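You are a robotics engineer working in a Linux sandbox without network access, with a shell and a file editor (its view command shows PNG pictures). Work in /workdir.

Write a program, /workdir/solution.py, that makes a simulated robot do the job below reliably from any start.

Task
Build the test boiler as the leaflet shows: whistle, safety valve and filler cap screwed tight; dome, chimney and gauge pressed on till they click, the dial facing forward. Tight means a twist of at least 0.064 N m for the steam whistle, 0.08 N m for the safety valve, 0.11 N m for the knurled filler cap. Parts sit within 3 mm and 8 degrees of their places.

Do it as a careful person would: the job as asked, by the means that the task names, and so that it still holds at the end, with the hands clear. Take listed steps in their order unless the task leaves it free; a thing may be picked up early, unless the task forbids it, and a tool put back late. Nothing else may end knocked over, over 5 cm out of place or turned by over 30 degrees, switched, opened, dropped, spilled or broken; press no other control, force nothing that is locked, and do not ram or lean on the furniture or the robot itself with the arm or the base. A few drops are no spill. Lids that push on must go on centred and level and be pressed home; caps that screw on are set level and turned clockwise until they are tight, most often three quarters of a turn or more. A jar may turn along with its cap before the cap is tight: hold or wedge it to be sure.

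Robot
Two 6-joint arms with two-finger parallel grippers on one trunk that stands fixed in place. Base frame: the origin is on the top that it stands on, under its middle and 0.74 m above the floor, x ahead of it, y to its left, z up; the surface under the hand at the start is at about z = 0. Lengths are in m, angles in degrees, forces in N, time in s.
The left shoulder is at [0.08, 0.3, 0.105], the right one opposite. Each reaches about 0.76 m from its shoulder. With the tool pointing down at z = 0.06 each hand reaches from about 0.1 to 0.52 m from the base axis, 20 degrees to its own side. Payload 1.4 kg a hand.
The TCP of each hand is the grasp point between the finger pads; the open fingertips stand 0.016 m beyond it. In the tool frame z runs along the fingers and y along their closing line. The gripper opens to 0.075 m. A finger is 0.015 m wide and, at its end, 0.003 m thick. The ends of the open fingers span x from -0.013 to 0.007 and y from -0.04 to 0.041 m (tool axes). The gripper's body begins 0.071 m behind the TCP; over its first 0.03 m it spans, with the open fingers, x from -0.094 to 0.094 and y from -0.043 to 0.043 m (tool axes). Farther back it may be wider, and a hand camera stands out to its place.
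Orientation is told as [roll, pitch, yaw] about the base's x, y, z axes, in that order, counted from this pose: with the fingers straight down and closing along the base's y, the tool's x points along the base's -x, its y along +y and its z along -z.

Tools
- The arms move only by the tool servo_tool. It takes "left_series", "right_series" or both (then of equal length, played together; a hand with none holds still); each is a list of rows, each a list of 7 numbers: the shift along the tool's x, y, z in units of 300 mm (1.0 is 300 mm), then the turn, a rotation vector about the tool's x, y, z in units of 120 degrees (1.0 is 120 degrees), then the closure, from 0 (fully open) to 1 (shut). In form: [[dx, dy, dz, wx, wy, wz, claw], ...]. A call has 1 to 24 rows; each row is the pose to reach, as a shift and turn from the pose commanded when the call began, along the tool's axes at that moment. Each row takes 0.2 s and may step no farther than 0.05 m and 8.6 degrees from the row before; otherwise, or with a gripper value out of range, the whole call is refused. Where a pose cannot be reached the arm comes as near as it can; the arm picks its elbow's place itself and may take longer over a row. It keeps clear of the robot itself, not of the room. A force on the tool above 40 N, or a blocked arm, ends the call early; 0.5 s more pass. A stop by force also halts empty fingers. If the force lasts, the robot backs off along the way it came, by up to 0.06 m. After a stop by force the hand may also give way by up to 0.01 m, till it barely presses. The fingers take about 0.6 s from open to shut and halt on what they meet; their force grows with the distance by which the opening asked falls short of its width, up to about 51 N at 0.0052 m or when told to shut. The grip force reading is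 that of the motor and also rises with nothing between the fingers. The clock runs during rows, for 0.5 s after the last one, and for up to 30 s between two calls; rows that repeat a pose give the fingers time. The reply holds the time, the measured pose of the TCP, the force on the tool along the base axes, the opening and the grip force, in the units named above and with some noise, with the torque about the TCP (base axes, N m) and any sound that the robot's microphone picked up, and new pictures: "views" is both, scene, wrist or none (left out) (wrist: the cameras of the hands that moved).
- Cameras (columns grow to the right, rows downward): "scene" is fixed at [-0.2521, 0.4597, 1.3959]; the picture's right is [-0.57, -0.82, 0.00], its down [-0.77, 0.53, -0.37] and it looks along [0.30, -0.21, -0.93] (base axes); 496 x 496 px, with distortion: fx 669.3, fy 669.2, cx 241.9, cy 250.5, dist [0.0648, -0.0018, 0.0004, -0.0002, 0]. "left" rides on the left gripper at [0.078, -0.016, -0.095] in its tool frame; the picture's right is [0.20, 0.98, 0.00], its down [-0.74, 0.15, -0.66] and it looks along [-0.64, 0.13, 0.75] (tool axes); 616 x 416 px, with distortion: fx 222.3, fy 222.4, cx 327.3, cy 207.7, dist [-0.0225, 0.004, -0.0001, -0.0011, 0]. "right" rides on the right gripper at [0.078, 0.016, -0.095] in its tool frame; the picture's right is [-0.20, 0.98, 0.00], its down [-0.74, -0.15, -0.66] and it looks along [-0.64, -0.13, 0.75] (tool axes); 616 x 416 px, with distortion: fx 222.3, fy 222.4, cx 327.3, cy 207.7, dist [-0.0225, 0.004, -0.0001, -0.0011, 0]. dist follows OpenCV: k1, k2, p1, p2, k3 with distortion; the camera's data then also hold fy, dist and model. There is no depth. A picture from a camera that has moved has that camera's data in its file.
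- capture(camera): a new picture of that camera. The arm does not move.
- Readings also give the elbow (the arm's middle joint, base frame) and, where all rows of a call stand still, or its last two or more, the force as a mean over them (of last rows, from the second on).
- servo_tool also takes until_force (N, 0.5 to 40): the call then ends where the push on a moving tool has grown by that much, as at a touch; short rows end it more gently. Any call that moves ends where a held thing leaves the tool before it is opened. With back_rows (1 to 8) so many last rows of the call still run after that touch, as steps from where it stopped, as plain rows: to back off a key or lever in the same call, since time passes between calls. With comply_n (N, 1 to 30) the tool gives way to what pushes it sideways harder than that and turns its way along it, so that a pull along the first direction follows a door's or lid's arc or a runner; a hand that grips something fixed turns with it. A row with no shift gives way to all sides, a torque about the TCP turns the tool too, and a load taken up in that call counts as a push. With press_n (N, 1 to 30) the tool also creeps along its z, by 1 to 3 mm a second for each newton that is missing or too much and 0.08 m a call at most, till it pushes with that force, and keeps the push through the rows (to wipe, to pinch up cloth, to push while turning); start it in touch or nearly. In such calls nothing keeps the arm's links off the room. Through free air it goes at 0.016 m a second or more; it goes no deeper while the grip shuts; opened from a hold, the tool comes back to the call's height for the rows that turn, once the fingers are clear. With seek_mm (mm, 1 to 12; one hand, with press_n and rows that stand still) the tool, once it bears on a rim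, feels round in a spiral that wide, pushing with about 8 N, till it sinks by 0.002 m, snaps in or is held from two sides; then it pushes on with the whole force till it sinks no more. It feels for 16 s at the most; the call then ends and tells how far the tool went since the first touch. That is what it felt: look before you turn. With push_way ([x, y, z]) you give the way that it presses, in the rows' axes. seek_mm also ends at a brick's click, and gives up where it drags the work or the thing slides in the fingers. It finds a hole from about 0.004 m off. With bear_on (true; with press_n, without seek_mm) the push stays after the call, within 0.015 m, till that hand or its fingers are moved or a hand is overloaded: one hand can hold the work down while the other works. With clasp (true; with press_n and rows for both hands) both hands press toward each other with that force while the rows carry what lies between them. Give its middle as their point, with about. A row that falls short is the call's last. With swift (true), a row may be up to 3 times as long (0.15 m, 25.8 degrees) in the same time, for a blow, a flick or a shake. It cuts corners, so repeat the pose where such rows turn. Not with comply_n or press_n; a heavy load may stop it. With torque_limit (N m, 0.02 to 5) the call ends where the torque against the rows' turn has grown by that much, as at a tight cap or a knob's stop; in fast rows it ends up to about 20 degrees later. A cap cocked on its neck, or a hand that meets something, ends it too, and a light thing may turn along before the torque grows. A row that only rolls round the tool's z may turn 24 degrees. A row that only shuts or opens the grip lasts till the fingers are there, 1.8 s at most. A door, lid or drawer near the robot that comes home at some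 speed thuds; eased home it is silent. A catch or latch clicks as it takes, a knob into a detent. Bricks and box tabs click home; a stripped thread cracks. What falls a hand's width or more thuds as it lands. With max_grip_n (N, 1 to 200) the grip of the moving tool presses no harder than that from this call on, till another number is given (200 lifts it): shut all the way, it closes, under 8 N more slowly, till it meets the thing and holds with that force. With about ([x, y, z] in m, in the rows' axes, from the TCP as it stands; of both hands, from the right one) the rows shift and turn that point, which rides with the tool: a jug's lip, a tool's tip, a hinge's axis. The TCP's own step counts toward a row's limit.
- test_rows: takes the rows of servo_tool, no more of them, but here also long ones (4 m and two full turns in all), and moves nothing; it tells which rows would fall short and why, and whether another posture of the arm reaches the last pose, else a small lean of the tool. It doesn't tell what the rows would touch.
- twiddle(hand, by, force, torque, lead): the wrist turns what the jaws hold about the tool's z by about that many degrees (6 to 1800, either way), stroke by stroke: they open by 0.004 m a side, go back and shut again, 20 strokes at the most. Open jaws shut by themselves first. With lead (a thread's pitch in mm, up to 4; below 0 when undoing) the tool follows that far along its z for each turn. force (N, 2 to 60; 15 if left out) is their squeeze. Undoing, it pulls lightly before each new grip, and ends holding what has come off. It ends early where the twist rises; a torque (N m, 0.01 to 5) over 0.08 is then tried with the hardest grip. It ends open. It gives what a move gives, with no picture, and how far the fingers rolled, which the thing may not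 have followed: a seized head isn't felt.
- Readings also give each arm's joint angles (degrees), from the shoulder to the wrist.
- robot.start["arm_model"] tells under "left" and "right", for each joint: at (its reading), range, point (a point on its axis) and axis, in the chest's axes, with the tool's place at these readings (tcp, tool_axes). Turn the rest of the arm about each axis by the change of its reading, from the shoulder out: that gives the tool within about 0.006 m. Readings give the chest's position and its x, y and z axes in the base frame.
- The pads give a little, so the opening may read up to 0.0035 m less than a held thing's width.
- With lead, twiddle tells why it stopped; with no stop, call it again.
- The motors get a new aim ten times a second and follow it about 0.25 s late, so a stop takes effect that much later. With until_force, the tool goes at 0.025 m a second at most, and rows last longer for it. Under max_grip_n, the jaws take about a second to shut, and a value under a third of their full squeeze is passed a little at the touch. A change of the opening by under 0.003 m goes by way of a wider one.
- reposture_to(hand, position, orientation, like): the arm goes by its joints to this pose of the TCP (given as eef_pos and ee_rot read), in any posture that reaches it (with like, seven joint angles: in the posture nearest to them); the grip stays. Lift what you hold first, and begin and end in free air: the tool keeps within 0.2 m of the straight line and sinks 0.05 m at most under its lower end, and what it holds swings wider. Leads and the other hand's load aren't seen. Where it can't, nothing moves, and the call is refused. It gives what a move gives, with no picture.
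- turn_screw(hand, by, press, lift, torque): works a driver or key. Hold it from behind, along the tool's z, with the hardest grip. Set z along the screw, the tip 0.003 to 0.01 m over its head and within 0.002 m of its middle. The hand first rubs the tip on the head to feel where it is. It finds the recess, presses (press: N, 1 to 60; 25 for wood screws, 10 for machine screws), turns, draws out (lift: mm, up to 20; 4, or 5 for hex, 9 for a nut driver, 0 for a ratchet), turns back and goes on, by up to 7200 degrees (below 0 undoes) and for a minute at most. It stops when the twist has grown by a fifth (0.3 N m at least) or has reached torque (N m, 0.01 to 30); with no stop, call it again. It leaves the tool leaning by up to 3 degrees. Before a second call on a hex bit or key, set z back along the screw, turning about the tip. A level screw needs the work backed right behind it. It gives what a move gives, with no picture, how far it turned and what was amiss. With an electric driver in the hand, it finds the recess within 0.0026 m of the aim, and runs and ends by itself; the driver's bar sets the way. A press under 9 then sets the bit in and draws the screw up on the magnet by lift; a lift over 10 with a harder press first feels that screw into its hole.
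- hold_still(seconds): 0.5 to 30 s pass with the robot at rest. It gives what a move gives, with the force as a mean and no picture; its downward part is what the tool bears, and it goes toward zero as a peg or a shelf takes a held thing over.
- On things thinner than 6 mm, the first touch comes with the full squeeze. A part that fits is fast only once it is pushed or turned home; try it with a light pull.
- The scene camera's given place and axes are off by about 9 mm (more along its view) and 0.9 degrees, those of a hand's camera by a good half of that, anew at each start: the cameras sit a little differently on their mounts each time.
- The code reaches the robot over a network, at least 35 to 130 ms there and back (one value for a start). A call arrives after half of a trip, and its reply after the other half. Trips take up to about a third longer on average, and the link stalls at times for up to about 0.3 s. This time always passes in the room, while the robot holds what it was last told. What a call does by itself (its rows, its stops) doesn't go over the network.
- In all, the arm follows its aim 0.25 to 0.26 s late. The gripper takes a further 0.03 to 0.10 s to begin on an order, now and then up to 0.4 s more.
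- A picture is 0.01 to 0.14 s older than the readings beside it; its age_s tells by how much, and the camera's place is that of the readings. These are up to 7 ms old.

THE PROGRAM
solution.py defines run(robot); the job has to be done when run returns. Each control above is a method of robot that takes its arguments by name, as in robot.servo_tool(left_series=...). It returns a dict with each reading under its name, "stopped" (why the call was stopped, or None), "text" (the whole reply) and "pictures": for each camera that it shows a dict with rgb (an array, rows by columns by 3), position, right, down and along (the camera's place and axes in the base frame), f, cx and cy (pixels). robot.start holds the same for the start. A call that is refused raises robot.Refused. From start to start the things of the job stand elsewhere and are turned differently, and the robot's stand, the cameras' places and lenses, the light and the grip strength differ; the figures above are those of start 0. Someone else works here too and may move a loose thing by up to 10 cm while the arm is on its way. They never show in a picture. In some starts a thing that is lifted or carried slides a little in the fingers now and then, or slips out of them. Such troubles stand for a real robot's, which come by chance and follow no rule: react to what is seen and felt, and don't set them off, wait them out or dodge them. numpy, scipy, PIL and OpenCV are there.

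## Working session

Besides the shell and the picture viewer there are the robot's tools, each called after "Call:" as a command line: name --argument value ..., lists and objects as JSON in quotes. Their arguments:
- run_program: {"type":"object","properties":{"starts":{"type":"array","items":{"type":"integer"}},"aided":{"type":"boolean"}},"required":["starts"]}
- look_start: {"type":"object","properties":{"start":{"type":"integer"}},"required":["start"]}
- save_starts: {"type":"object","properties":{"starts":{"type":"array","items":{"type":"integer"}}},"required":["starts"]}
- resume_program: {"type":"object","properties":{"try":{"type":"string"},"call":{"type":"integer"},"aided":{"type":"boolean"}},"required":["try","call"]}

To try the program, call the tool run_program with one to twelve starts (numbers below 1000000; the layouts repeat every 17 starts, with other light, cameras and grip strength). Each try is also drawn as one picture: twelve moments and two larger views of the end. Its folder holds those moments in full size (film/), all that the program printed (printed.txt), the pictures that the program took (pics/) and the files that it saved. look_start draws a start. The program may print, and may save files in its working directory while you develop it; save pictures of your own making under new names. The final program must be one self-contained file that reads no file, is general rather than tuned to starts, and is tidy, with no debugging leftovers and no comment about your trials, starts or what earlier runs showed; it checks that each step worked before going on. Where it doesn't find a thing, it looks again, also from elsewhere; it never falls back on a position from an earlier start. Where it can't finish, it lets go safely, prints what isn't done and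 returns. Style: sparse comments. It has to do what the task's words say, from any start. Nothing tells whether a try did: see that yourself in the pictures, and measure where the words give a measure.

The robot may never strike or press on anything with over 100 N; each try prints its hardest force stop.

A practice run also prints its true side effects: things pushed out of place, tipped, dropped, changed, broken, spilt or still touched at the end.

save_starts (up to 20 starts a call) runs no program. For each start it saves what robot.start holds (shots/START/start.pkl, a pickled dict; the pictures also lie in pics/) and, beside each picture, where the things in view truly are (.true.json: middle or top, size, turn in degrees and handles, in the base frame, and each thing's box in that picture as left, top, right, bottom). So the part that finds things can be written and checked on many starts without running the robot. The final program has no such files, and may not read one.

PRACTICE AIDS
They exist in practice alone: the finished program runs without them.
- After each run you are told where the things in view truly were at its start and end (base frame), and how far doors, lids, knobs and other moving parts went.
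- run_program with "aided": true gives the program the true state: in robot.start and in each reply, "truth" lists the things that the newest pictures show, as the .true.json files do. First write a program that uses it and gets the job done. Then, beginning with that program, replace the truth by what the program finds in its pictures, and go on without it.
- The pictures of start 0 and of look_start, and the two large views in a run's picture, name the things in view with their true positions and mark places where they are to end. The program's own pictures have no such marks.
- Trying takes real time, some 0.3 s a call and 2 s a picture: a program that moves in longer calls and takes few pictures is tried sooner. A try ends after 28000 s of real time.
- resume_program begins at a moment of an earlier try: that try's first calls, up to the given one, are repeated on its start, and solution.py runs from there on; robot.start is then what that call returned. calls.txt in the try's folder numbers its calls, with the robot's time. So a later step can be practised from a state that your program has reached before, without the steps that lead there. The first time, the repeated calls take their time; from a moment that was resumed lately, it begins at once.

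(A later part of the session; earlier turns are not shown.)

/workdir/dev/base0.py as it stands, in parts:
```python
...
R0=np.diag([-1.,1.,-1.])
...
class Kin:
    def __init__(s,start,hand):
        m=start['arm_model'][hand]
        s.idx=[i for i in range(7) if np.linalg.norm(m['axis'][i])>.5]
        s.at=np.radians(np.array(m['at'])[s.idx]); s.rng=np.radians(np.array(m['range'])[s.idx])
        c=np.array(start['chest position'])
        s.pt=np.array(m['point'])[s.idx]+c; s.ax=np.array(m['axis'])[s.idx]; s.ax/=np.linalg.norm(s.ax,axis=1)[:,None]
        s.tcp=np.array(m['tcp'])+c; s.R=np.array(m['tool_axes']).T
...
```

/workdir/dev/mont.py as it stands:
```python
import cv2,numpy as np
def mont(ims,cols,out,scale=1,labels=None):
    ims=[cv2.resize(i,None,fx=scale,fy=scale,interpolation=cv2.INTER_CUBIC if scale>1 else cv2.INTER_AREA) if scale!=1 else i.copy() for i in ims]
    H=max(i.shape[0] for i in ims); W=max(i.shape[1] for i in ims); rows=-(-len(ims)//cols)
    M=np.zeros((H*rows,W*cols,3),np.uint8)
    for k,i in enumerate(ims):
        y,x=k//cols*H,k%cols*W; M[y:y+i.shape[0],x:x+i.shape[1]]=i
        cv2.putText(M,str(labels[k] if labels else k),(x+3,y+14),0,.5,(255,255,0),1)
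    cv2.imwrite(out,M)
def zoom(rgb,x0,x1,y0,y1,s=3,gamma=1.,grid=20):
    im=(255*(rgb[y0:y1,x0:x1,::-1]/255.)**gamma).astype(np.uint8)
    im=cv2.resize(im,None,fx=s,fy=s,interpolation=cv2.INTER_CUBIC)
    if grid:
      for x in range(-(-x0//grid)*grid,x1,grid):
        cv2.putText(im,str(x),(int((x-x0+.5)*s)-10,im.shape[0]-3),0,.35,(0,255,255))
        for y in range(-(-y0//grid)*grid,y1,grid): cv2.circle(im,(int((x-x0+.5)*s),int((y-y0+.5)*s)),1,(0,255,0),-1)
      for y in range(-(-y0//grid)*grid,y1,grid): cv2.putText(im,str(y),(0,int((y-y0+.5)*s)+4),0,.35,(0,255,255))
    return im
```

View /workdir/v/a.png

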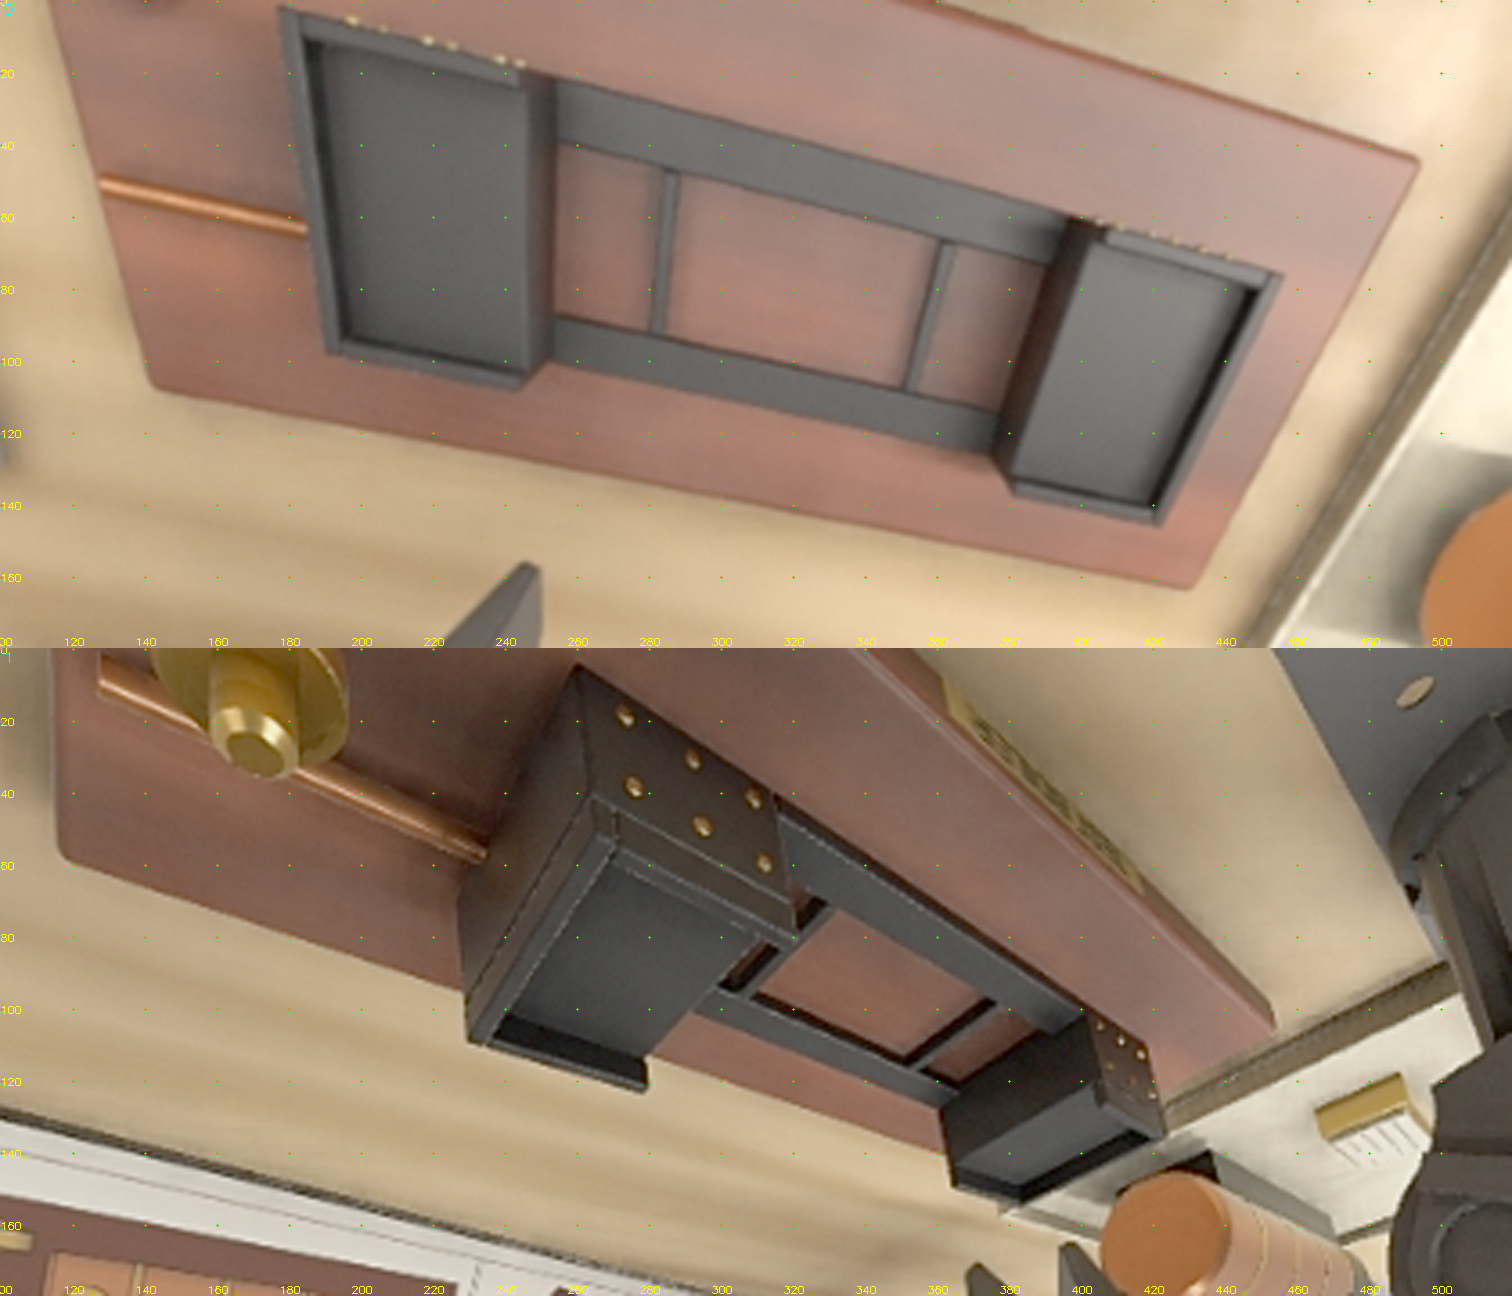

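```bash
cd /workdir; cat > dev/vis0.py <<'E'
import numpy as np, cv2
from scipy.spatial.transform import Rotation as Rot

def pose(R=np.eye(3), p=(0, 0, 0)):
    T = np.eye(4); T[:3, :3] = R; T[:3, 3] = p
    return T
def inv(T): return pose(T[:3, :3].T, -T[:3, :3].T @ T[:3, 3])
def apply(T, X): return np.asarray(X) @ T[:3, :3].T + T[:3, 3]
def expm(w): return cv2.Rodrigues(np.asarray(w, float))[0]
def logm(R): return Rot.from_matrix(R).as_rotvec()
def twist(v): return pose(expm(v[3:]), v[:3])
def flat(x, y, z, yaw): return pose(expm([0, 0, yaw]), [x, y, z])
def unit(v): return v / np.maximum(np.linalg.norm(v, axis=-1, keepdims=True), 1e-12)

def box(mat, x0, x1, y0, y1, z0, z1):
    x0, x1 = sorted((x0, x1)); y0, y1 = sorted((y0, y1))
    ring = np.array([[x0, y0], [x1, y0], [x1, y1], [x0, y1]], float)
    return mat, np.c_[ring, [z0] * 4], np.c_[ring, [z1] * 4]
def cyl(mat, r, h0, h1, at=(0, 0), r1=None, axis=2, n=32, phase=0.):
    a = np.arange(n) * 2 * np.pi / n + phase
    ring = np.c_[np.cos(a), np.sin(a)] * (1.003 if n > 8 else 1)
    ends = [np.c_[ring * s + at, [h] * n] for s, h in ((r, h0), (r if r1 is None else r1, h1))]
    return (mat, *[np.roll(e, axis + 1, 1) for e in ends])

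class Model:
    def __init__(s, solids, spacing=1.0, counts=None):
        N, D, first, X, T, N1, N2, own = [], [], [], [], [], [], [], []
        s.mats = [m for m, _, _ in solids]; s.counts = []
        for k, (mat, a, b) in enumerate(solids):
            n = len(a); an, bn = np.roll(a, -1, 0), np.roll(b, -1, 0); mid = (a.mean(0) + b.mean(0)) / 2
            nrm = unit(np.vstack([np.cross(bn - a, b - an), [np.cross(a, an).sum(0)], [np.cross(b, bn).sum(0)]]))
            on = np.vstack([(a + an + b + bn) / 4, a.mean(0), b.mean(0)])
            nrm *= np.sign(((on - mid) * nrm).sum(1))[:, None]
            first.append(sum(map(len, N))); N.append(nrm); D.append((nrm * on).sum(1) / 1e3)
            i = np.arange(n); P, Q = np.vstack([a, b, a]), np.vstack([an, bn, b])
            f1, f2 = np.r_[i, i, i], np.r_[i * 0 + n, i * 0 + n + 1, (i - 1) % n]
            cnt = counts[k] if counts else np.maximum(1, np.round(np.linalg.norm(Q - P, axis=1) / spacing)).astype(int)
            s.counts.append(cnt); e = np.repeat(np.arange(3 * n), cnt)
            t = (np.arange(len(e)) - np.repeat(np.cumsum(cnt) - cnt, cnt) + .5) / cnt[e]
            X.append((P[e] + (Q - P)[e] * t[:, None]) / 1e3); T.append((Q - P)[e] / cnt[e, None] / 1e3)
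            N1.append(nrm[f1[e]]); N2.append(nrm[f2[e]]); own.append(e * 0 + k)
        s.N, s.X, s.T, s.N1, s.N2 = map(np.vstack, (N, X, T, N1, N2))
        s.D, s.own, s.first = np.concatenate(D), np.concatenate(own), np.array(first)
        s.sharp = (s.N1 * s.N2).sum(1) < .85
        s.face_own = np.repeat(np.arange(len(solids)), [len(x) for x in N])
    def cast(s, eye, dirs):
        den = (dirs @ s.N.T).astype(np.float32); den[np.abs(den) < 1e-9] = 1e-9
        t = (s.D - s.N @ eye).astype(np.float32) / den
        ent = np.where(den < 0, t, np.float32(-9))
        tin = np.maximum.reduceat(ent, s.first, 1); tout = np.minimum.reduceat(np.where(den > 0, t, np.float32(9)), s.first, 1)
        tin[(tin > tout) | (tin < 0)] = 9
        depth = tin.min(1); face = (ent == depth[:, None]).argmax(1)
        return depth, np.where(depth < 9, face, -1)

class Picture:
    def __init__(s, pic):
        s.rgb = pic['rgb']; s.h, s.w = s.rgb.shape[:2]
        s.f = np.array([pic['f'], pic.get('fy', pic['f'])]); s.c = np.array([pic['cx'], pic['cy']]) + OFF
        s.dist = np.array(pic.get('dist', np.zeros(5)), float)
        s.given = pose(Rot.from_matrix(np.array([pic['right'], pic['down'], pic['along']]).T).as_matrix(), pic['position'])
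        v = s.rgb.astype(np.float32) / 255; r, g, b = v[..., 0], v[..., 1], v[..., 2]
        y = .3 * r + .59 * g + .11 * b
        s.feat = np.dstack([2 * np.sqrt(y + .02), 2 * (r - g) / (r + g + .15), 1.2 * (g - b) / (g + b + .15)])
    def project(s, X):
        u = X[..., :2] / np.maximum(X[..., 2:], 1e-3); u = np.clip(u, -2.5, 2.5)
        k1, k2, p1, p2, k3 = s.dist; x, y = u[..., 0], u[..., 1]; r2 = x * x + y * y
        g = 1 + r2 * (k1 + r2 * (k2 + r2 * k3))
        return np.stack([x * g + 2 * p1 * x * y + p2 * (r2 + 2 * x * x), y * g + p1 * (r2 + 2 * y * y) + 2 * p2 * x * y], -1) * s.f + s.c
    def rays(s, px):
        u = cv2.undistortPoints(((np.reshape(px, (-1, 1, 2)) - s.c) / s.f), np.eye(3), s.dist).reshape(-1, 2)
        return unit(np.c_[u, np.ones(len(u))])
    def sample(s, px, img=None):
        px = px.astype(np.float32)
        return cv2.remap(s.feat if img is None else img, px[..., 0], px[..., 1], cv2.INTER_LINEAR, borderMode=cv2.BORDER_REPLICATE)
OFF = np.zeros(2)

def outline(pic, model, T, others=(), mask=None, gap=1.5):
    """visible edge samples of model at T (model -> camera)"""
    eye = inv(T)[:3, 3]; v = eye - model.X
    f1, f2 = (v * model.N1).sum(1) > 0, (v * model.N2).sum(1) > 0
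    i = np.flatnonzero((f1 ^ f2) | (f1 & model.sharp))
    Xc = apply(T, model.X[i]); px = pic.project(Xc); tang = pic.project(Xc + model.T[i] @ T[:3, :3].T) - px
    ok = (Xc[:, 2] > .015) & (px > 2).all(1) & (px < [pic.w - 3, pic.h - 3]).all(1)
    ln = np.linalg.norm(tang, axis=1); ok &= (i * .618034) % 1 < ln / gap
    i, Xc, px, tang = i[ok], Xc[ok], px[ok], tang[ok]
    if mask is not None:
        ok = ~mask[px[:, 1].round().astype(int), px[:, 0].round().astype(int)]; i, Xc, px, tang = i[ok], Xc[ok], px[ok], tang[ok]
    n = unit(tang[:, ::-1] * [1, -1]); m = len(i)
    if not m: return i, px, n, np.zeros((0, 2), object)
    dist = np.linalg.norm(Xc, axis=1)
    rays = np.vstack([unit(Xc), pic.rays(px - .6 * n), pic.rays(px + .6 * n)])
    depth = np.full(3 * m, 9.); mat = np.full(3 * m, '', object); nrm = np.zeros((3 * m, 3))
    for mod, Tm in [(model, T), *others]:
        d, face = mod.cast(inv(Tm)[:3, 3], rays @ Tm[:3, :3]); near = d < depth
        depth[near] = d[near]; mat[near] = np.array(mod.mats, object)[mod.face_own[face[near]]]; nrm[near] = mod.N[face[near]] @ Tm[:3, :3].T
    depth, mat, nrm = depth.reshape(3, m), mat.reshape(3, m), nrm.reshape(3, m, 3)
    ok = depth[0] > dist - .0004
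    ok &= (mat[1] != mat[2]) | ((nrm[1] * nrm[2]).sum(1) < .85) | (np.abs(depth[1] - depth[2]) > .008)
    return i[ok], px[ok], n[ok], mat[1:, ok].T

def profiles(pic, px, n, reach):
    s = np.arange(-reach - .5, reach + .51, .5)
    P = px[:, None] + s[None, :, None] * n[:, None]; t = n[:, None, ::-1] * [.8, -.8]
    v = (pic.sample(P) + pic.sample(P + t) + pic.sample(P - t)) / 3
    return s[1:-1], v[:, 2:] - v[:, :-2]
E
cat > dev/ba1.py <<'E'
import sys; sys.path.insert(0,'dev')
from vis0 import *; import pickle
from scipy.optimize import least_squares
log=pickle.load(open('runs/005_start0/log.pkl','rb'))
g=lambda k: Picture(log[k][3]['pictures'][log[k][0]])
P0=dict(zp=12,uo1=80,ui1=45,ui0=-70,uo0=-100,w=25,zl=40,zb=35,pu1=20,pu0=-36,pv=16,zr=16,lip=3)
names=list(P0)
def pts(p):
    p=type('o',(),dict(zip(names,p)))
    A=[((135,52,p.zp),(152,388)),((-135,52,p.zp),(1192,590)),((-135,-52,p.zp),(1422,160)),((p.uo1,-p.w,p.zl),(279,7)),((p.uo1,p.w,p.zl),(326,352)),((p.ui1,p.w,p.zl),(522,390)),((p.ui1,-p.w,p.zl),(519,66)),
    ((p.uo0,-p.w,p.zl),(1284,275)),((p.uo0,p.w,p.zl),(1160,526)),((p.ui0,p.w,p.zl),(1012,494)),((p.ui0,-p.w,p.zl),(1105,229)),((p.uo1-p.lip,-p.w+p.lip,p.zl),(305,38)),((p.uo0+p.lip,-p.w+p.lip,p.zl),(1258,287)),
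    ((p.pu1,-p.pv,p.zr),(681,176)),((p.pu1,p.pv,p.zr),(667,334)),((p.pu0,-p.pv,p.zr),(940,241)),((p.pu0,p.pv,p.zr),(903,389))]
    B=[((135,52,p.zp),(60,858)),((-135,-52,p.zp),(1275,1027)),((p.uo1,-p.w,p.zl),(598,838)),((p.uo1,p.w,p.zl),(468,1041)),((p.ui1,p.w,p.zl),(646,1091)),((p.ui1,-p.w,p.zl),(797,940)),((p.ui0,-p.w,p.zl),(1101,1101)),((p.uo0,-p.w,p.zl),(1167,1136)),((p.ui0,p.w,p.zl),(953,1188)),((p.uo0,p.w,p.zl),(1018,1205)),((p.uo1,-p.w,p.zp),(578,665)),((p.uo1,-p.w,p.zb),(592,797)),
    ((p.pu1,-p.pv,p.zr),(838,905)),((p.pu1,p.pv,p.zr),(748,996)),((p.pu0,-p.pv,p.zr),(998,1001)),((p.pu0,p.pv,p.zr),(908,1068))]
    return [(np.array([a for a,b in S])/1e3,(np.array([b for a,b in S])-[0,o]+.5)/3.6-.5+[100,0]) for S,o in((A,0),(B,648))]
F=flat(.185,.195,0,-np.pi/2); pics=[g(0),g(20)]
def res(x):
    r=[]
    for k,(X,px) in enumerate(pts(x[12:])):
        C=pics[k].given@twist(x[6*k:6*k+6]); r+=[(pics[k].project(apply(inv(C)@F,X))-px).ravel(),x[6*k:6*k+3]*30]
    return np.concatenate(r+[[(x[12]-12)*3]])
s=least_squares(res,np.r_[np.zeros(12),list(P0.values())],loss='soft_l1')
print(dict(zip(names,s.x[12:].round(1).tolist()))); print(np.abs(s.fun).mean(),np.abs(s.fun).max()); print((s.x[:12].reshape(2,6)*[1e3,1e3,1e3,57.3,57.3,57.3]).round(1))
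E
python3 dev/ba1.py
```

```text
{'zp': 12.0, 'uo1': 78.1, 'ui1': 41.3, 'ui0': -63.5, 'uo0': -100.0, 'w': 25.7, 'zl': 43.5, 'zb': 36.6, 'pu1': 16.5, 'pu0': -39.1, 'pv': 15.3, 'zr': 16.6, 'lip': 3.2}
0.3342891079205245 1.4297115383237404
[[ 8.2 10.4 13.   1.7  1.9  0.3]
 [ 0.7 -1.6 -1.7  0.6 -0.1  0.8]]
```

```bash
cd /workdir; cat >> dev/vis0.py <<'E'

LOOK = dict(black=(.75, 0, 0), wood=(1.15, .45, .1), table=(1.65, .17, .22), tray=(1.75, .02, .05), copper=(1.3, .55, .3),
            brass=(1.45, .2, .55), steel=(1.5, .02, .03), red=(1.2, 1., .05), white=(1.9, .02, .04), finger=(.9, .03, .03))

def expected(mats, ground):
    d = np.zeros((len(mats), 3))
    for k, (a, b) in enumerate(mats):
        a, b = a or ground, b or ground
        if a and b: d[k] = np.subtract(LOOK[b], LOOK[a])
    return unit(d)

def peaks(pic, px, n, d, reach):
    s, g = profiles(pic, px, n, reach)
    m = np.linalg.norm(g, axis=2); known = d.any(1)[:, None]
    gate = np.where(known, np.clip(.35 + (g * d[:, None]).sum(2) / (m + 1e-6), .03, 1), .7)
    a, b, c = m[:, :-2], m[:, 1:-1], m[:, 2:]
    w = ((b >= a) & (b > c)) * gate[:, 1:-1] * b ** 2 / (b ** 2 + .09 ** 2)
    at = s[1:-1] + .5 * np.clip((a - c) / (2 * (a - 2 * b + c) - 1e-9), -.5, .5)
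    top = np.argsort(-w, 1)[:, :6]
    return np.take_along_axis(at, top, 1), np.take_along_axis(w, top, 1)

def pull(at, w, shift, sigma):
    k = w * np.exp(-.5 * ((at - shift[:, None]) / sigma) ** 2); tot = k.sum(1)
    return (k * at).sum(1) / (tot + 1e-9), tot / (tot + .15), np.minimum(tot, 1)

def refine(pic, model, T, spread, frame=None, centre=None, ground='', others=(), mask=None, sigmas=(3, 1.5, .8)):
    """T: model->camera. The pose moves in `frame` (model coords) with prior spread about `centre`."""
    frame = np.eye(4) if frame is None else frame; centre = T if centre is None else centre
    P = np.diag(1 / np.square(spread)); score = 0; H = P
    for sigma in sigmas:
        i, px, n, mats = outline(pic, model, T, others, mask)
        if len(i) < 8: return T, 0., P, 0
        at, w = peaks(pic, px, n, expected(mats, ground), int(2 * sigma + 2))
        G = T @ frame; Xf = apply(inv(frame), model.X[i])
        J = np.stack([((pic.project(apply(G @ twist(e * 1e-5), Xf)) - px) * n).sum(1) / 1e-5 for e in np.eye(6)], 1)
        D = inv(centre @ frame) @ G; x0 = np.r_[D[:3, 3], logm(D[:3, :3])]; x = np.zeros(6)
        for it in range(6):
            r, k, hit = pull(at, w, J @ x, sigma * (1 - .06 * it)); k = k * .15 / min(sigma, 1.5) ** 2
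            H = J.T @ (J * k[:, None]); x = np.linalg.solve(H + P, J.T @ (k * r) - P @ x0)
        T = G @ twist(x) @ inv(frame); score = hit.mean()
    return T, score, H, len(i)

def gradients(pic, blur):
    key = ('g', blur)
    if not hasattr(pic, 'memo'): pic.memo = {}
    if key not in pic.memo:
        f = cv2.GaussianBlur(pic.feat, (0, 0), .8)
        gx, gy = cv2.Sobel(f, cv2.CV_32F, 1, 0) / 8, cv2.Sobel(f, cv2.CV_32F, 0, 1) / 8
        m2 = (gx ** 2 + gy ** 2).sum(2, keepdims=True) + .04 ** 2
        g = np.dstack([gx / np.sqrt(m2), gy / np.sqrt(m2), (gx ** 2 - gy ** 2).sum(2, keepdims=True) / m2, 2 * (gx * gy).sum(2, keepdims=True) / m2])
        g = cv2.GaussianBlur(g, (0, 0), blur) * np.float32(np.hypot(1, blur / 1.5))
        g[[0, -1]] = 0; g[:, [0, -1]] = 0
        pic.memo[key] = g
    return pic.memo[key]

def sweep(pic, model, T, tries, blur=1.5, ground='', others=(), mask=None, most=220):
    """scores of the poses `tries` (n,4,4), all near T"""
    i, px, n, mats = outline(pic, model, T, others, mask)
    if len(i) < 8: return np.zeros(len(tries))
    k = np.unique(np.linspace(0, len(i) - 1, most).astype(int)); i, n, d = i[k], n[k], expected(mats[k], ground)
    w = np.c_[.6 * d * n[:, :1], .6 * d * n[:, 1:], .4 * (n[:, 0] ** 2 - n[:, 1] ** 2), .8 * n[:, 0] * n[:, 1]].astype(np.float32)
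    g = gradients(pic, blur); out = []
    for part in np.array_split(tries, len(tries) // 1500 + 1):
        u = pic.project((model.X[i] @ part[:, :3, :3].transpose(0, 2, 1) + part[:, None, :3, 3]).astype(np.float32)).round().astype(int)
        out.append(np.einsum('hnc,nc->h', g[u[..., 1].clip(0, pic.h - 1), u[..., 0].clip(0, pic.w - 1)], w) / len(i))
    return np.concatenate(out)

def grid(*axes):
    v = np.stack(np.meshgrid(*[np.atleast_1d(a) for a in axes], indexing='ij'), -1).reshape(-1, 6)
    T = np.tile(np.eye(4), (len(v), 1, 1)); T[:, :3, :3] = Rot.from_rotvec(v[:, 3:]).as_matrix(); T[:, :3, 3] = v[:, :3]
    return T
def span(half, step): return np.linspace(-half, half, 2 * int(round(half / step)) + 1)
E
cat > dev/fitlib.py <<'E'
import sys; sys.path.insert(0,'/workdir/dev')
from vis0 import *; import pickle
from mont import *
def crude_mask(hand):
    m=np.zeros((416,616),np.uint8)
    polys=[[(243,150),(255,150),(255,180),(225,360),(135,390),(55,298)],[(385,176),(398,176),(460,255),(530,362),(500,416),(370,416),(375,300)],[(130,355),(310,330),(500,330),(500,416),(130,416)]]
    for p in polys:
        p=np.array(p)
        if hand=='right': p=np.c_[648-p[:,0],p[:,1]+5]
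        cv2.fillPoly(m,[p.astype(np.int32)],1)
    return cv2.dilate(m,np.ones((15,15),np.uint8))>0
def overlay(pic,items,s=3,gamma=.7,mask=None,crop=True,pad=12):
    im=cv2.resize((255*(pic.rgb[...,::-1]/255.)**gamma).astype(np.uint8),None,fx=s,fy=s,interpolation=cv2.INTER_CUBIC); allp=[]
    for k,(m,T) in enumerate(items):
        i,px,n,mats=outline(pic,m,T,[o for j,o in enumerate(items) if j!=k],mask,gap=2.5); allp.append(px)
        for p in ((px+.5)*s-.5).round().astype(int): im[max(p[1],0):p[1]+1+(s>3),max(p[0],0):p[0]+1+(s>3)]=(0,255,0)
    allp=np.vstack(allp)
    if crop and len(allp):
        lo=np.maximum(allp.min(0)-pad,0).astype(int)*s; hi=(allp.max(0)+pad).astype(int)*s; im=im[lo[1]:hi[1],lo[0]:hi[0]]
    return im
def locate(pic,model,T,ground,mask,half=.1):
    C=np.eye(4)
    tries=grid(0,0,span(.01,.01),span(half,.008),span(half,.008),span(.04,.02))@T
    sc=sweep(pic,model,T,tries,2.,ground,mask=mask); T=tries[sc.argmax()]
    return refine(pic,model,T,[.01]*3+[.05]*3,frame=pose(p=model.X.mean(0)),ground=ground,mask=mask,sigmas=(4,3,2,1.5,1,.8))
class P(dict):
    __getattr__=dict.__getitem__
def shape_fit(build,p0,views,free=None,sigmas=(2,1.5,1,.8,.7,.7),sd=2.,posesd=(.02,.1)):
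    """views: list of dict(pic,T,mask,ground)"""
    p=dict(p0); free=list(free or p0); nf=len(free)
    for sigma in sigmas:
        m=Model(build(P(p))); dX=[(Model(build(P({**p,k:p[k]+1e-3})),counts=m.counts).X-m.X)/1e-3 for k in free]
        terms=[]
        for v in views:
            pic,T=v['pic'],v['T']; i,px,n,mats=outline(pic,m,T,v.get('others',()),v['mask'])
            at,w=peaks(pic,px,n,expected(mats,v['ground']),int(2*sigma+2))
            Jp=np.stack([((pic.project(apply(T@twist(e*1e-5),m.X[i]))-px)*n).sum(1)/1e-5 for e in np.eye(6)],1)
            Js=np.stack([((pic.project(apply(T,m.X[i]+d[i]*1e-2))-px)*n).sum(1)/1e-2 for d in dX],1); terms.append((at,w,Jp,Js))
        N=nf+6*len(views); x=np.zeros(N)
        for it in range(5):
            H=np.diag(np.r_[[1/sd**2]*nf,np.concatenate([v.get('prior',[1/posesd[0]**2]*3+[1/posesd[1]**2]*3) for v in views])]); b=np.zeros(N); b[:nf]=-np.array([p[k]-p0[k] for k in free])/sd**2
            for j,(at,w,Jp,Js) in enumerate(terms):
                ix=np.r_[:nf,nf+6*j:nf+6*j+6]; J=np.c_[Js,Jp]; r,k,hit=pull(at,w,J@x[ix],sigma); k=k*.5
                H[np.ix_(ix,ix)]+=J.T@(J*k[:,None]); b[ix]+=J.T@(k*r); views[j]['score']=hit.mean() if len(hit) else 0
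            x=np.linalg.solve(H,b)
        for j,k in enumerate(free): p[k]+=x[j]
        for j,v in enumerate(views): v['T']=v['T']@twist(x[nf+6*j:nf+6*j+6])
    err=np.sqrt(np.diag(np.linalg.inv(H))[:nf])
    print(', '.join('%s=%.2f(%.2f)'%(k,p[k],e) for k,e in zip(free,err)))
    return p
E
cat > dev/f1.py <<'E'
from fitlib import *
import time
def firebox(p):
    S=[box('wood',-135,135,-p.pw,p.pw,0,p.zp)]
    for s in(-1,1):
        S+=[box('black',p.c+s*p.ui,p.c+s*p.uo,-p.w,p.w,p.zp,p.zb),box('black',p.c+s*(p.uo-p.lip),p.c+s*p.uo,-p.w,p.w,p.zb,p.zl),
            box('black',p.c-p.ui,p.c+p.ui,s*p.pv,s*p.w2,p.zp,p.zr),box('black',p.c+s*p.pu,p.c+s*(p.pu+p.bar),-p.pv,p.pv,p.zp,p.zr)]
        S+=[box('black',p.c+s*p.ui,p.c+s*p.uo,t*(p.w-p.lip2),t*p.w,p.zb,p.zl) for t in(-1,1)]
    at=(p.gx,p.gy)
    S+=[cyl('copper',p.pr,p.c+p.uo,p.pe,(0,p.pz),axis=0,n=16),cyl('brass',p.r0,p.zp,p.z0,at),cyl('copper',p.r1,p.z0,p.z1,at,n=16),cyl('brass',p.r2,p.z1,p.z2,at),cyl('brass',p.r3,p.z2,p.z3,at),cyl('brass',p.r3,p.z3,p.z4,at,r1=p.r4)]
    return S
p0=dict(pw=52,zp=12,c=-11,ui=52.5,uo=89,w=25.7,w2=25.7,zb=36.6,zl=43.5,lip=3,lip2=3,pv=15.5,zr=16.6,pu=27.8,bar=3,pr=2,pe=122,pz=20,gx=116,gy=-34,r0=9,z0=15,r1=3.5,z1=48,r2=8,z2=52,r3=4,z3=59,z4=60,r4=3)
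if __name__=='__main__':
    log=pickle.load(open('runs/005_start0/log.pkl','rb')); log2=pickle.load(open('runs/006_start0/log.pkl','rb'))
    src=[(log[k][0],log[k][3]) for k in (0,1,2,3,4,6,18,19,20,14,15,22)]+[('left',log2[k]['r']) for k in (5,96)]
    m=Model(firebox(P(p0))); F=flat(.185,.195,0,-np.pi/2); views=[]
    for h,r in src:
        pic=Picture(r['pictures'][h]); mask=crude_mask(h); t=time.time()
        T,sc,H,n=locate(pic,m,inv(pic.given)@F,'table',mask)
        views.append(dict(pic=pic,T=T,mask=mask,ground='table',h=h)); D=inv(pic.given)@F@inv(T)
        print(h,round(sc,2),n,(D[:3,3]*1e3).round(1),np.degrees(logm(D[:3,:3])).round(1),round(time.time()-t,2))
    pickle.dump(views,open('dev/fb_views.pkl','wb'))
    mont([overlay(v['pic'],[(m,v['T'])],mask=v['mask'],s=3)[:520,:900] for v in (views[4],views[5],views[6],views[7])],2,'v/a.png')
E
python3 dev/f1.py
```

```text
left 0.51 2266 [ 8.7  9.8 13.9] [1.7 1.8 0.3] 0.68
left 0.41 1705 [ 6.3  5.2 13. ] [1.4 1.1 0.2] 0.56
left 0.42 2034 [10.6  7.9 15.5] [0.8 2.  1. ] 0.67
left 0.4 1619 [9.4 0.8 6.7] [ 2.2  0.9 -0.5] 0.54
left 0.25 1052 [ 4.3 -4.7  3.5] [0.6 2.6 2.2] 0.48
left 0.37 1908 [10.6  3.8  5.9] [ 0.5  0.9 -0.4] 0.66
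right 0.29 1492 [ 9.2 -2.5 -4.5] [ 0.3 -1.8 -0.5] 0.53
right 0.32 1640 [11.   2.9 -2. ] [ 1.  -1.3  0.4] 0.56
right 0.44 1800 [ 1.6 -1.4 -0.6] [ 0.9 -0.3  0.6] 0.6
right 0.48 444 [ -1.1  -1.3 -18.9] [-1.1 -2.7  1.5] 0.34
right 0.35 1030 [  2.5  -2.9 -17.8] [-0.1 -2.9  1.5] 0.45
right 0.53 1236 [ 3.1 -1.4  0.7] [ 0.6 -0.2  0.8] 0.47
left 0.42 2489 [ 9.4  9.8 15. ] [1.3 1.7 0.3] 0.73
left 0.38 2513 [ 9.2  7.5 14.7] [0.6 1.6 0.7] 0.74
```

View /workdir/v/a.png

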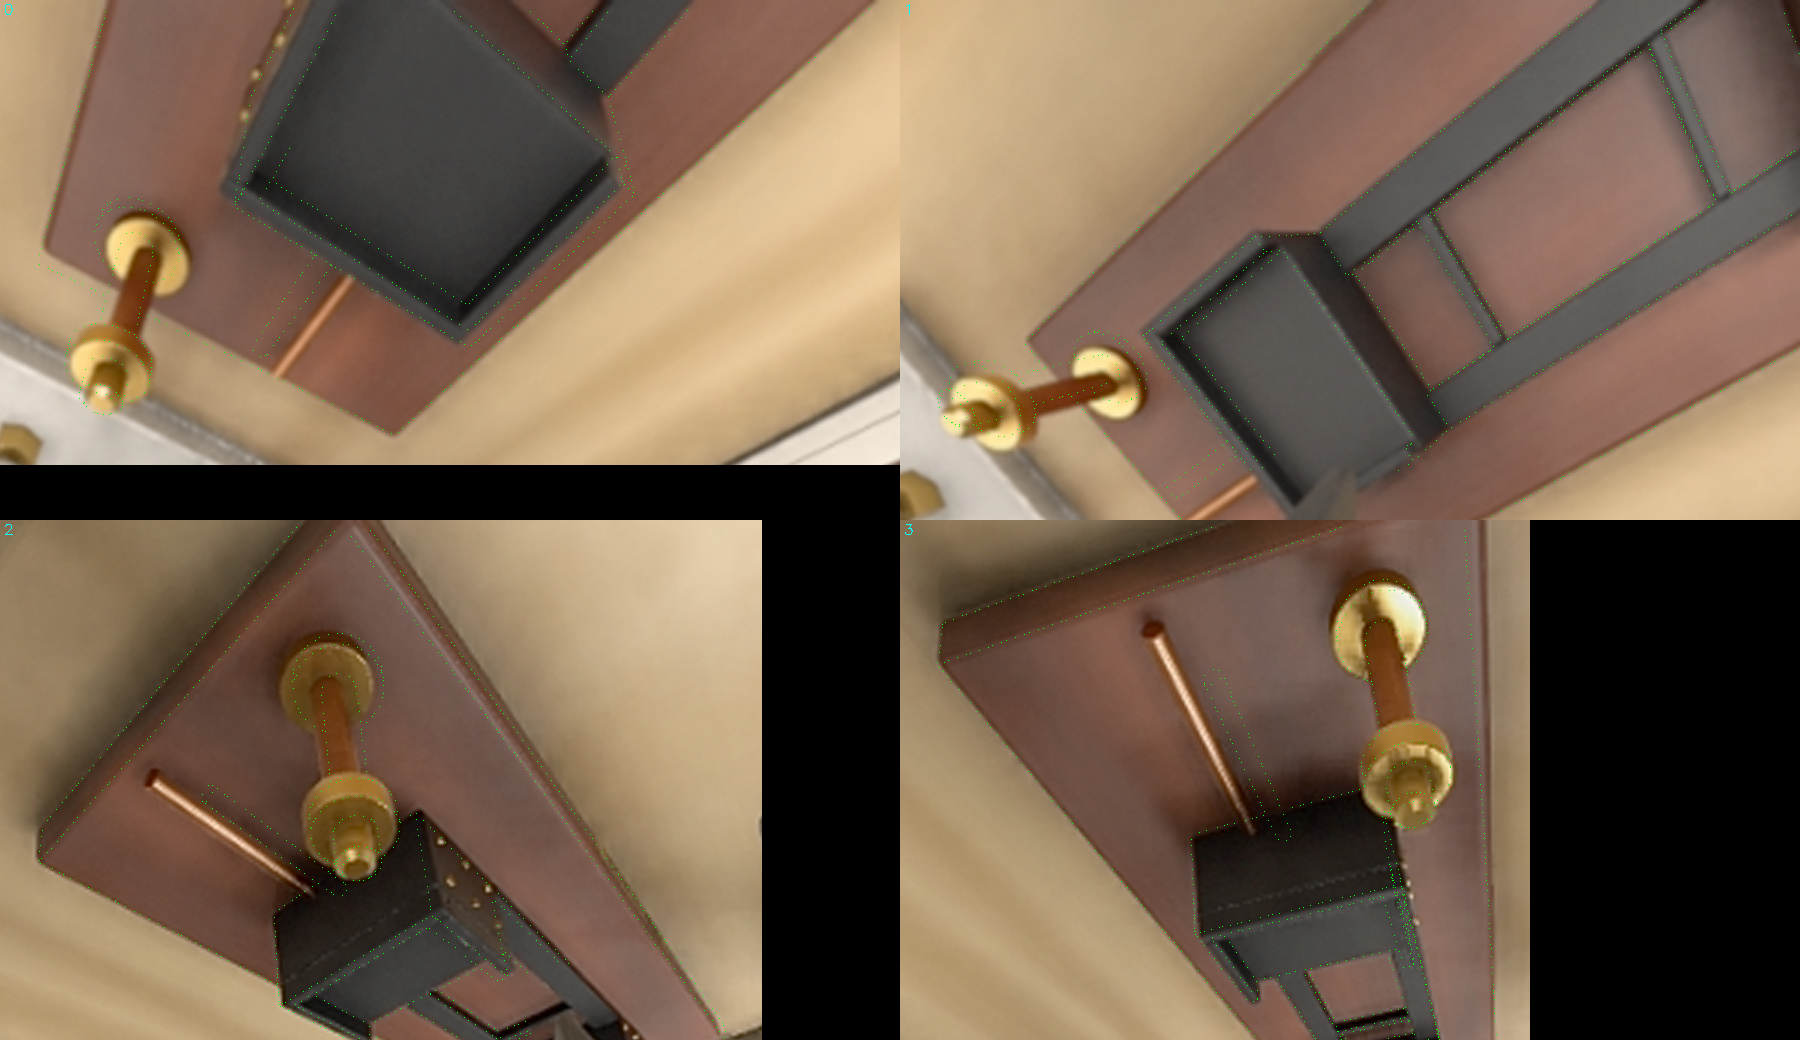

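```bash
cd /workdir/dev; sed -i 's/(0,p.pz),axis=0/(p.py,p.pz),axis=0/; s/pe=122,pz=20,gx=116,gy=-34/pe=125,py=10,pz=20,gx=117,gy=-32.5/' f1.py; cat > f2.py <<'E'
from f1 import *
views=pickle.load(open('fb_views.pkl','rb'))
free=[k for k in p0 if k not in('z4',)]
p=shape_fit(firebox,p0,views,free,sigmas=(4,3,3,2,2,1.5,1,.8,.7))
m=Model(firebox(P(p))); F=flat(.185,.195,0,-np.pi/2)
for v in views:
    D=inv(v['pic'].given)@F@inv(v['T']); print(v['h'],round(v['score'],2),(D[:3,3]*1e3).round(1),np.degrees(logm(D[:3,:3])).round(1))
pickle.dump((p,views),open('fb_fit.pkl','wb'))
mont([overlay(v['pic'],[(m,v['T'])],mask=v['mask'],s=4)[:620,:900] for v in (views[4],views[7])],2,'../v/a.png')
E
python3 f2.py
```

```text
pw=51.78(0.03), zp=12.00(0.09), c=-10.40(0.07), ui=52.79(0.04), uo=89.56(0.05), w=25.97(0.02), w2=25.99(0.03), zb=36.12(0.10), zl=42.63(0.09), lip=-0.03(0.04), lip2=-0.03(0.03), pv=15.93(0.02), zr=16.53(0.10), pu=27.94(0.04), bar=3.17(0.06), pr=0.81(0.04), pe=130.25(0.24), py=9.69(0.09), pz=16.52(0.19), gx=118.98(0.06), gy=-30.25(0.05), r0=9.01(0.04), z0=15.50(0.12), r1=3.22(0.05), z1=47.03(0.15), r2=8.01(0.04), z2=52.07(0.11), r3=3.55(0.04), z3=58.66(0.11), r4=2.27(0.07)
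left 0.61 [ 7.   9.2 13.2] [1.5 2.  0.4]
left 0.52 [ 5.3  5.1 12.2] [1.3 1.4 0.3]
left 0.54 [ 9.2  6.6 15.2] [0.5 2.2 1.2]
left 0.55 [8.3 0.8 6.8] [ 2.2  1.1 -0.4]
left 0.5 [12.1 -0.2  4.9] [ 1.8  1.2 -0.4]
left 0.51 [10.1  7.7  8.3] [ 2.   1.1 -0.8]
right 0.54 [ 0.4 -3.3 -2.3] [ 0.3 -0.   0.8]
right 0.62 [ 3.2 -2.8 -0.7] [-0.   0.1  1.1]
right 0.54 [-0.8 -3.6 -1.6] [0.3 0.2 0.8]
right 0.63 [-2.7 -0.6 -1.3] [ 0.2 -0.3  1.7]
right 0.58 [-2.4 -2.3 -2.4] [ 0.3 -0.4  1.6]
right 0.59 [ 2.2 -2.7 -1.9] [ 0.  -0.   0.9]
left 0.52 [ 7.4  7.6 14.1] [0.7 2.  0.5]
left 0.52 [ 7.   6.9 14.5] [0.5 2.  0.7]
```

View /workdir/v/a.png

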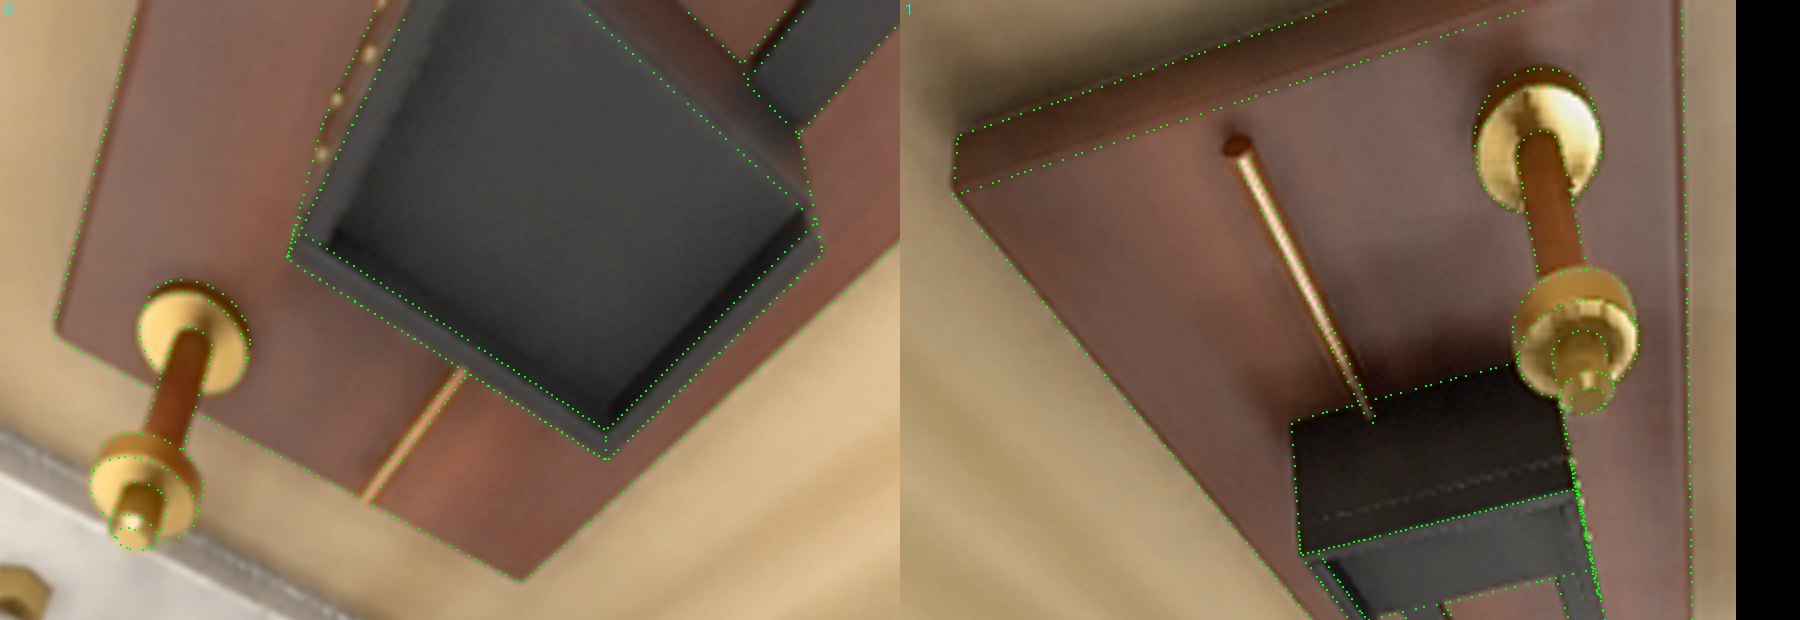

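```bash
cd /workdir
cd dev; cat > f3.py <<'E'
from fitlib import *
def barrel(p):
    z=p.zc; S=[cyl('copper',p.r,p.xs+p.bw,p.xe,(0,z),axis=0,n=48),cyl('copper',p.r,p.xe,p.xe2,(0,z),axis=0,n=48,r1=p.re),cyl('black',p.rs,p.x0,p.xs,(0,z),axis=0,n=48),box('black',-p.fl,p.fl,-p.fw,p.fw,0,p.fh)]
    S+=[cyl('brass',p.rb,x,x+p.bw,(0,z),axis=0,n=48) for x in(p.xs,p.b1,p.b2,p.b3)]
    for k,(m1,m2) in enumerate([('black','copper'),('brass','brass'),('brass','copper'),('brass','brass'),('brass','brass')]):
        at=(p['s%d'%k],0); r=p['q%d'%k]; t=p['t%d'%k]
        S+=[cyl(m1,p['R%d'%k],z+20,p['h%d'%k],at),cyl(m2,r,p['h%d'%k],t-p.ch,at),cyl(m2,r,t-p.ch,t,at,r1=r-p.ch)]
    return S
p0=dict(zc=37,r=28,rs=28.5,rb=28.4,xs=-74,bw=4,xe=102,xe2=105,re=25,x0=-105,fl=86,fw=22,fh=12,b1=-30,b2=16,b3=60,ch=1,
 s0=-88,s1=-50,s2=-6,s3=40,s4=83,R0=14,R1=9,R2=15,R3=9.5,R4=11,q0=7.5,q1=2.5,q2=10,q3=4,q4=6,h0=68,h1=68,h2=68,h3=68,h4=68,t0=76,t1=76,t2=76,t3=76,t4=76)
if __name__=='__main__':
    log=pickle.load(open('../runs/006_start0/log.pkl','rb'))
    pics=[Picture(log[k]['r']['pictures']['left']) for k in (103,106,109,112,115,118)]
    B=flat(.207,.495,.004,-np.pi/2); D=twist([.008,.003,.012,.025,.02,0])
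    for px,z in (([(303,62),(422,92),(536,122),(639,152),(731,176)],76),([(370,66),(483,96),(594,75),(694,110),(266,30),(769,125)],62)):
        C=inv(B)@pics[0].given@D; d=pics[0].rays((np.array(px)+.5)/1.55-.5)@C[:3,:3].T
        print(((C[:3,3]+d*((z/1e3-C[2,3])/d[:,2])[:,None])*1e3).round(1)[:,:2].tolist())
E
python3 f3.py
```

```text
[[67.8, -9.9], [27.2, -10.0], [-15.8, -9.9], [-59.4, -9.1], [-102.4, -9.6]]
[[49.3, -12.3], [5.6, -12.2], [-35.3, -28.9], [-80.5, -27.4], [85.6, -15.1], [-115.5, -30.2]]
```

```bash
cd /workdir/dev; sed -i 's/xs=-74/xs=-69/; s/b1=-30,b2=16,b3=60/b1=-23,b2=20,b3=63/; s/s0=-88,s1=-50,s2=-6,s3=40,s4=83/s0=-88,s1=-45,s2=-1,s3=42,s4=84/' f3.py; cat > f4.py <<'E'
from f3 import *
log=pickle.load(open('../runs/006_start0/log.pkl','rb'))
pics=[Picture(log[k]['r']['pictures']['left']) for k in (103,106,109,112,115,118)]
l4=None
B=flat(.207,.495,.004,-np.pi/2); D=twist([.008,.003,.012,.025,.02,0]); m=Model(barrel(P(p0))); mask=crude_mask('left'); views=[]
for pic in pics:
    T,sc,H,n=locate(pic,m,inv(pic.given@D)@B,'',mask,.16); views.append(dict(pic=pic,T=T,mask=mask,ground=''))
    E=inv(pic.given)@B@inv(T); print(round(sc,2),n,(E[:3,3]*1e3).round(1),np.degrees(logm(E[:3,:3])).round(1))
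free=[k for k in p0 if k not in('x0','xe2','zc','fl','fw','fh','ch')]
p=shape_fit(barrel,p0,views,free,sigmas=(4,3,3,2,2,1.5,1,.8,.7))
m=Model(barrel(P(p)))
for v in views:
    E=inv(v['pic'].given)@B@inv(v['T']); print(round(v['score'],2),(E[:3,3]*1e3).round(1),np.degrees(logm(E[:3,:3])).round(1))
pickle.dump((p,views),open('br_fit.pkl','wb'))
mont([overlay(v['pic'],[(m,v['T'])],mask=v['mask'],s=4)[:600,:1800] for v in (views[0],views[3])],1,'../v/a.png')
E
python3 f4.py
```

```text
0.26 2072 [-2.6  9.4 11.3] [ 1.2 -0.4 -1.3]
0.2 1368 [-1.3  6.5 15.8] [ 1.9 -2.4 -3.2]
0.22 2012 [-6.8  2.5 14.4] [ 1.6  0.8 -1.1]
0.21 1762 [-1.8 -2.   9.3] [-0.8 -2.8 -3.9]
0.24 1409 [-4.   0.1  8.2] [1.8 1.6 0.4]
0.11 1166 [  1.5 -20.    1.9] [-7.5 -5.  -4.5]
r=28.44(0.04), rs=28.31(0.08), rb=28.77(0.05), xs=-67.39(0.13), bw=4.05(0.04), xe=106.45(0.24), re=31.09(0.27), b1=-24.46(0.17), b2=20.61(0.18), b3=65.90(0.17), s0=-87.46(0.14), s1=-44.87(0.16), s2=0.05(0.18), s3=45.16(0.18), s4=88.47(0.18), R0=13.96(0.07), R1=9.60(0.05), R2=15.27(0.05), R3=9.67(0.05), R4=9.76(0.06), q0=8.10(0.04), q1=2.93(0.05), q2=10.63(0.03), q3=3.98(0.04), q4=4.97(0.05), h0=68.49(0.12), h1=68.07(0.12), h2=68.24(0.11), h3=68.40(0.13), h4=68.48(0.20), t0=77.07(0.12), t1=76.49(0.13), t2=77.02(0.10), t3=76.61(0.12), t4=76.91(0.17)
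0.48 [-3.  12.2 10.5] [ 1.9 -0.8 -1.5]
0.39 [-6.7  9.3 17.4] [ 3.3 -0.5 -2.6]
0.42 [-5.9  6.2 11.8] [ 1.9 -0.2 -2.5]
0.43 [-9.9  3.6 14.9] [ 2.   0.1 -3. ]
0.41 [-4.2  2.5  3.7] [2.4 1.5 0.4]
0.19 [  3.6 -26.9  -1.4] [-12.   -5.   -7.6]
```

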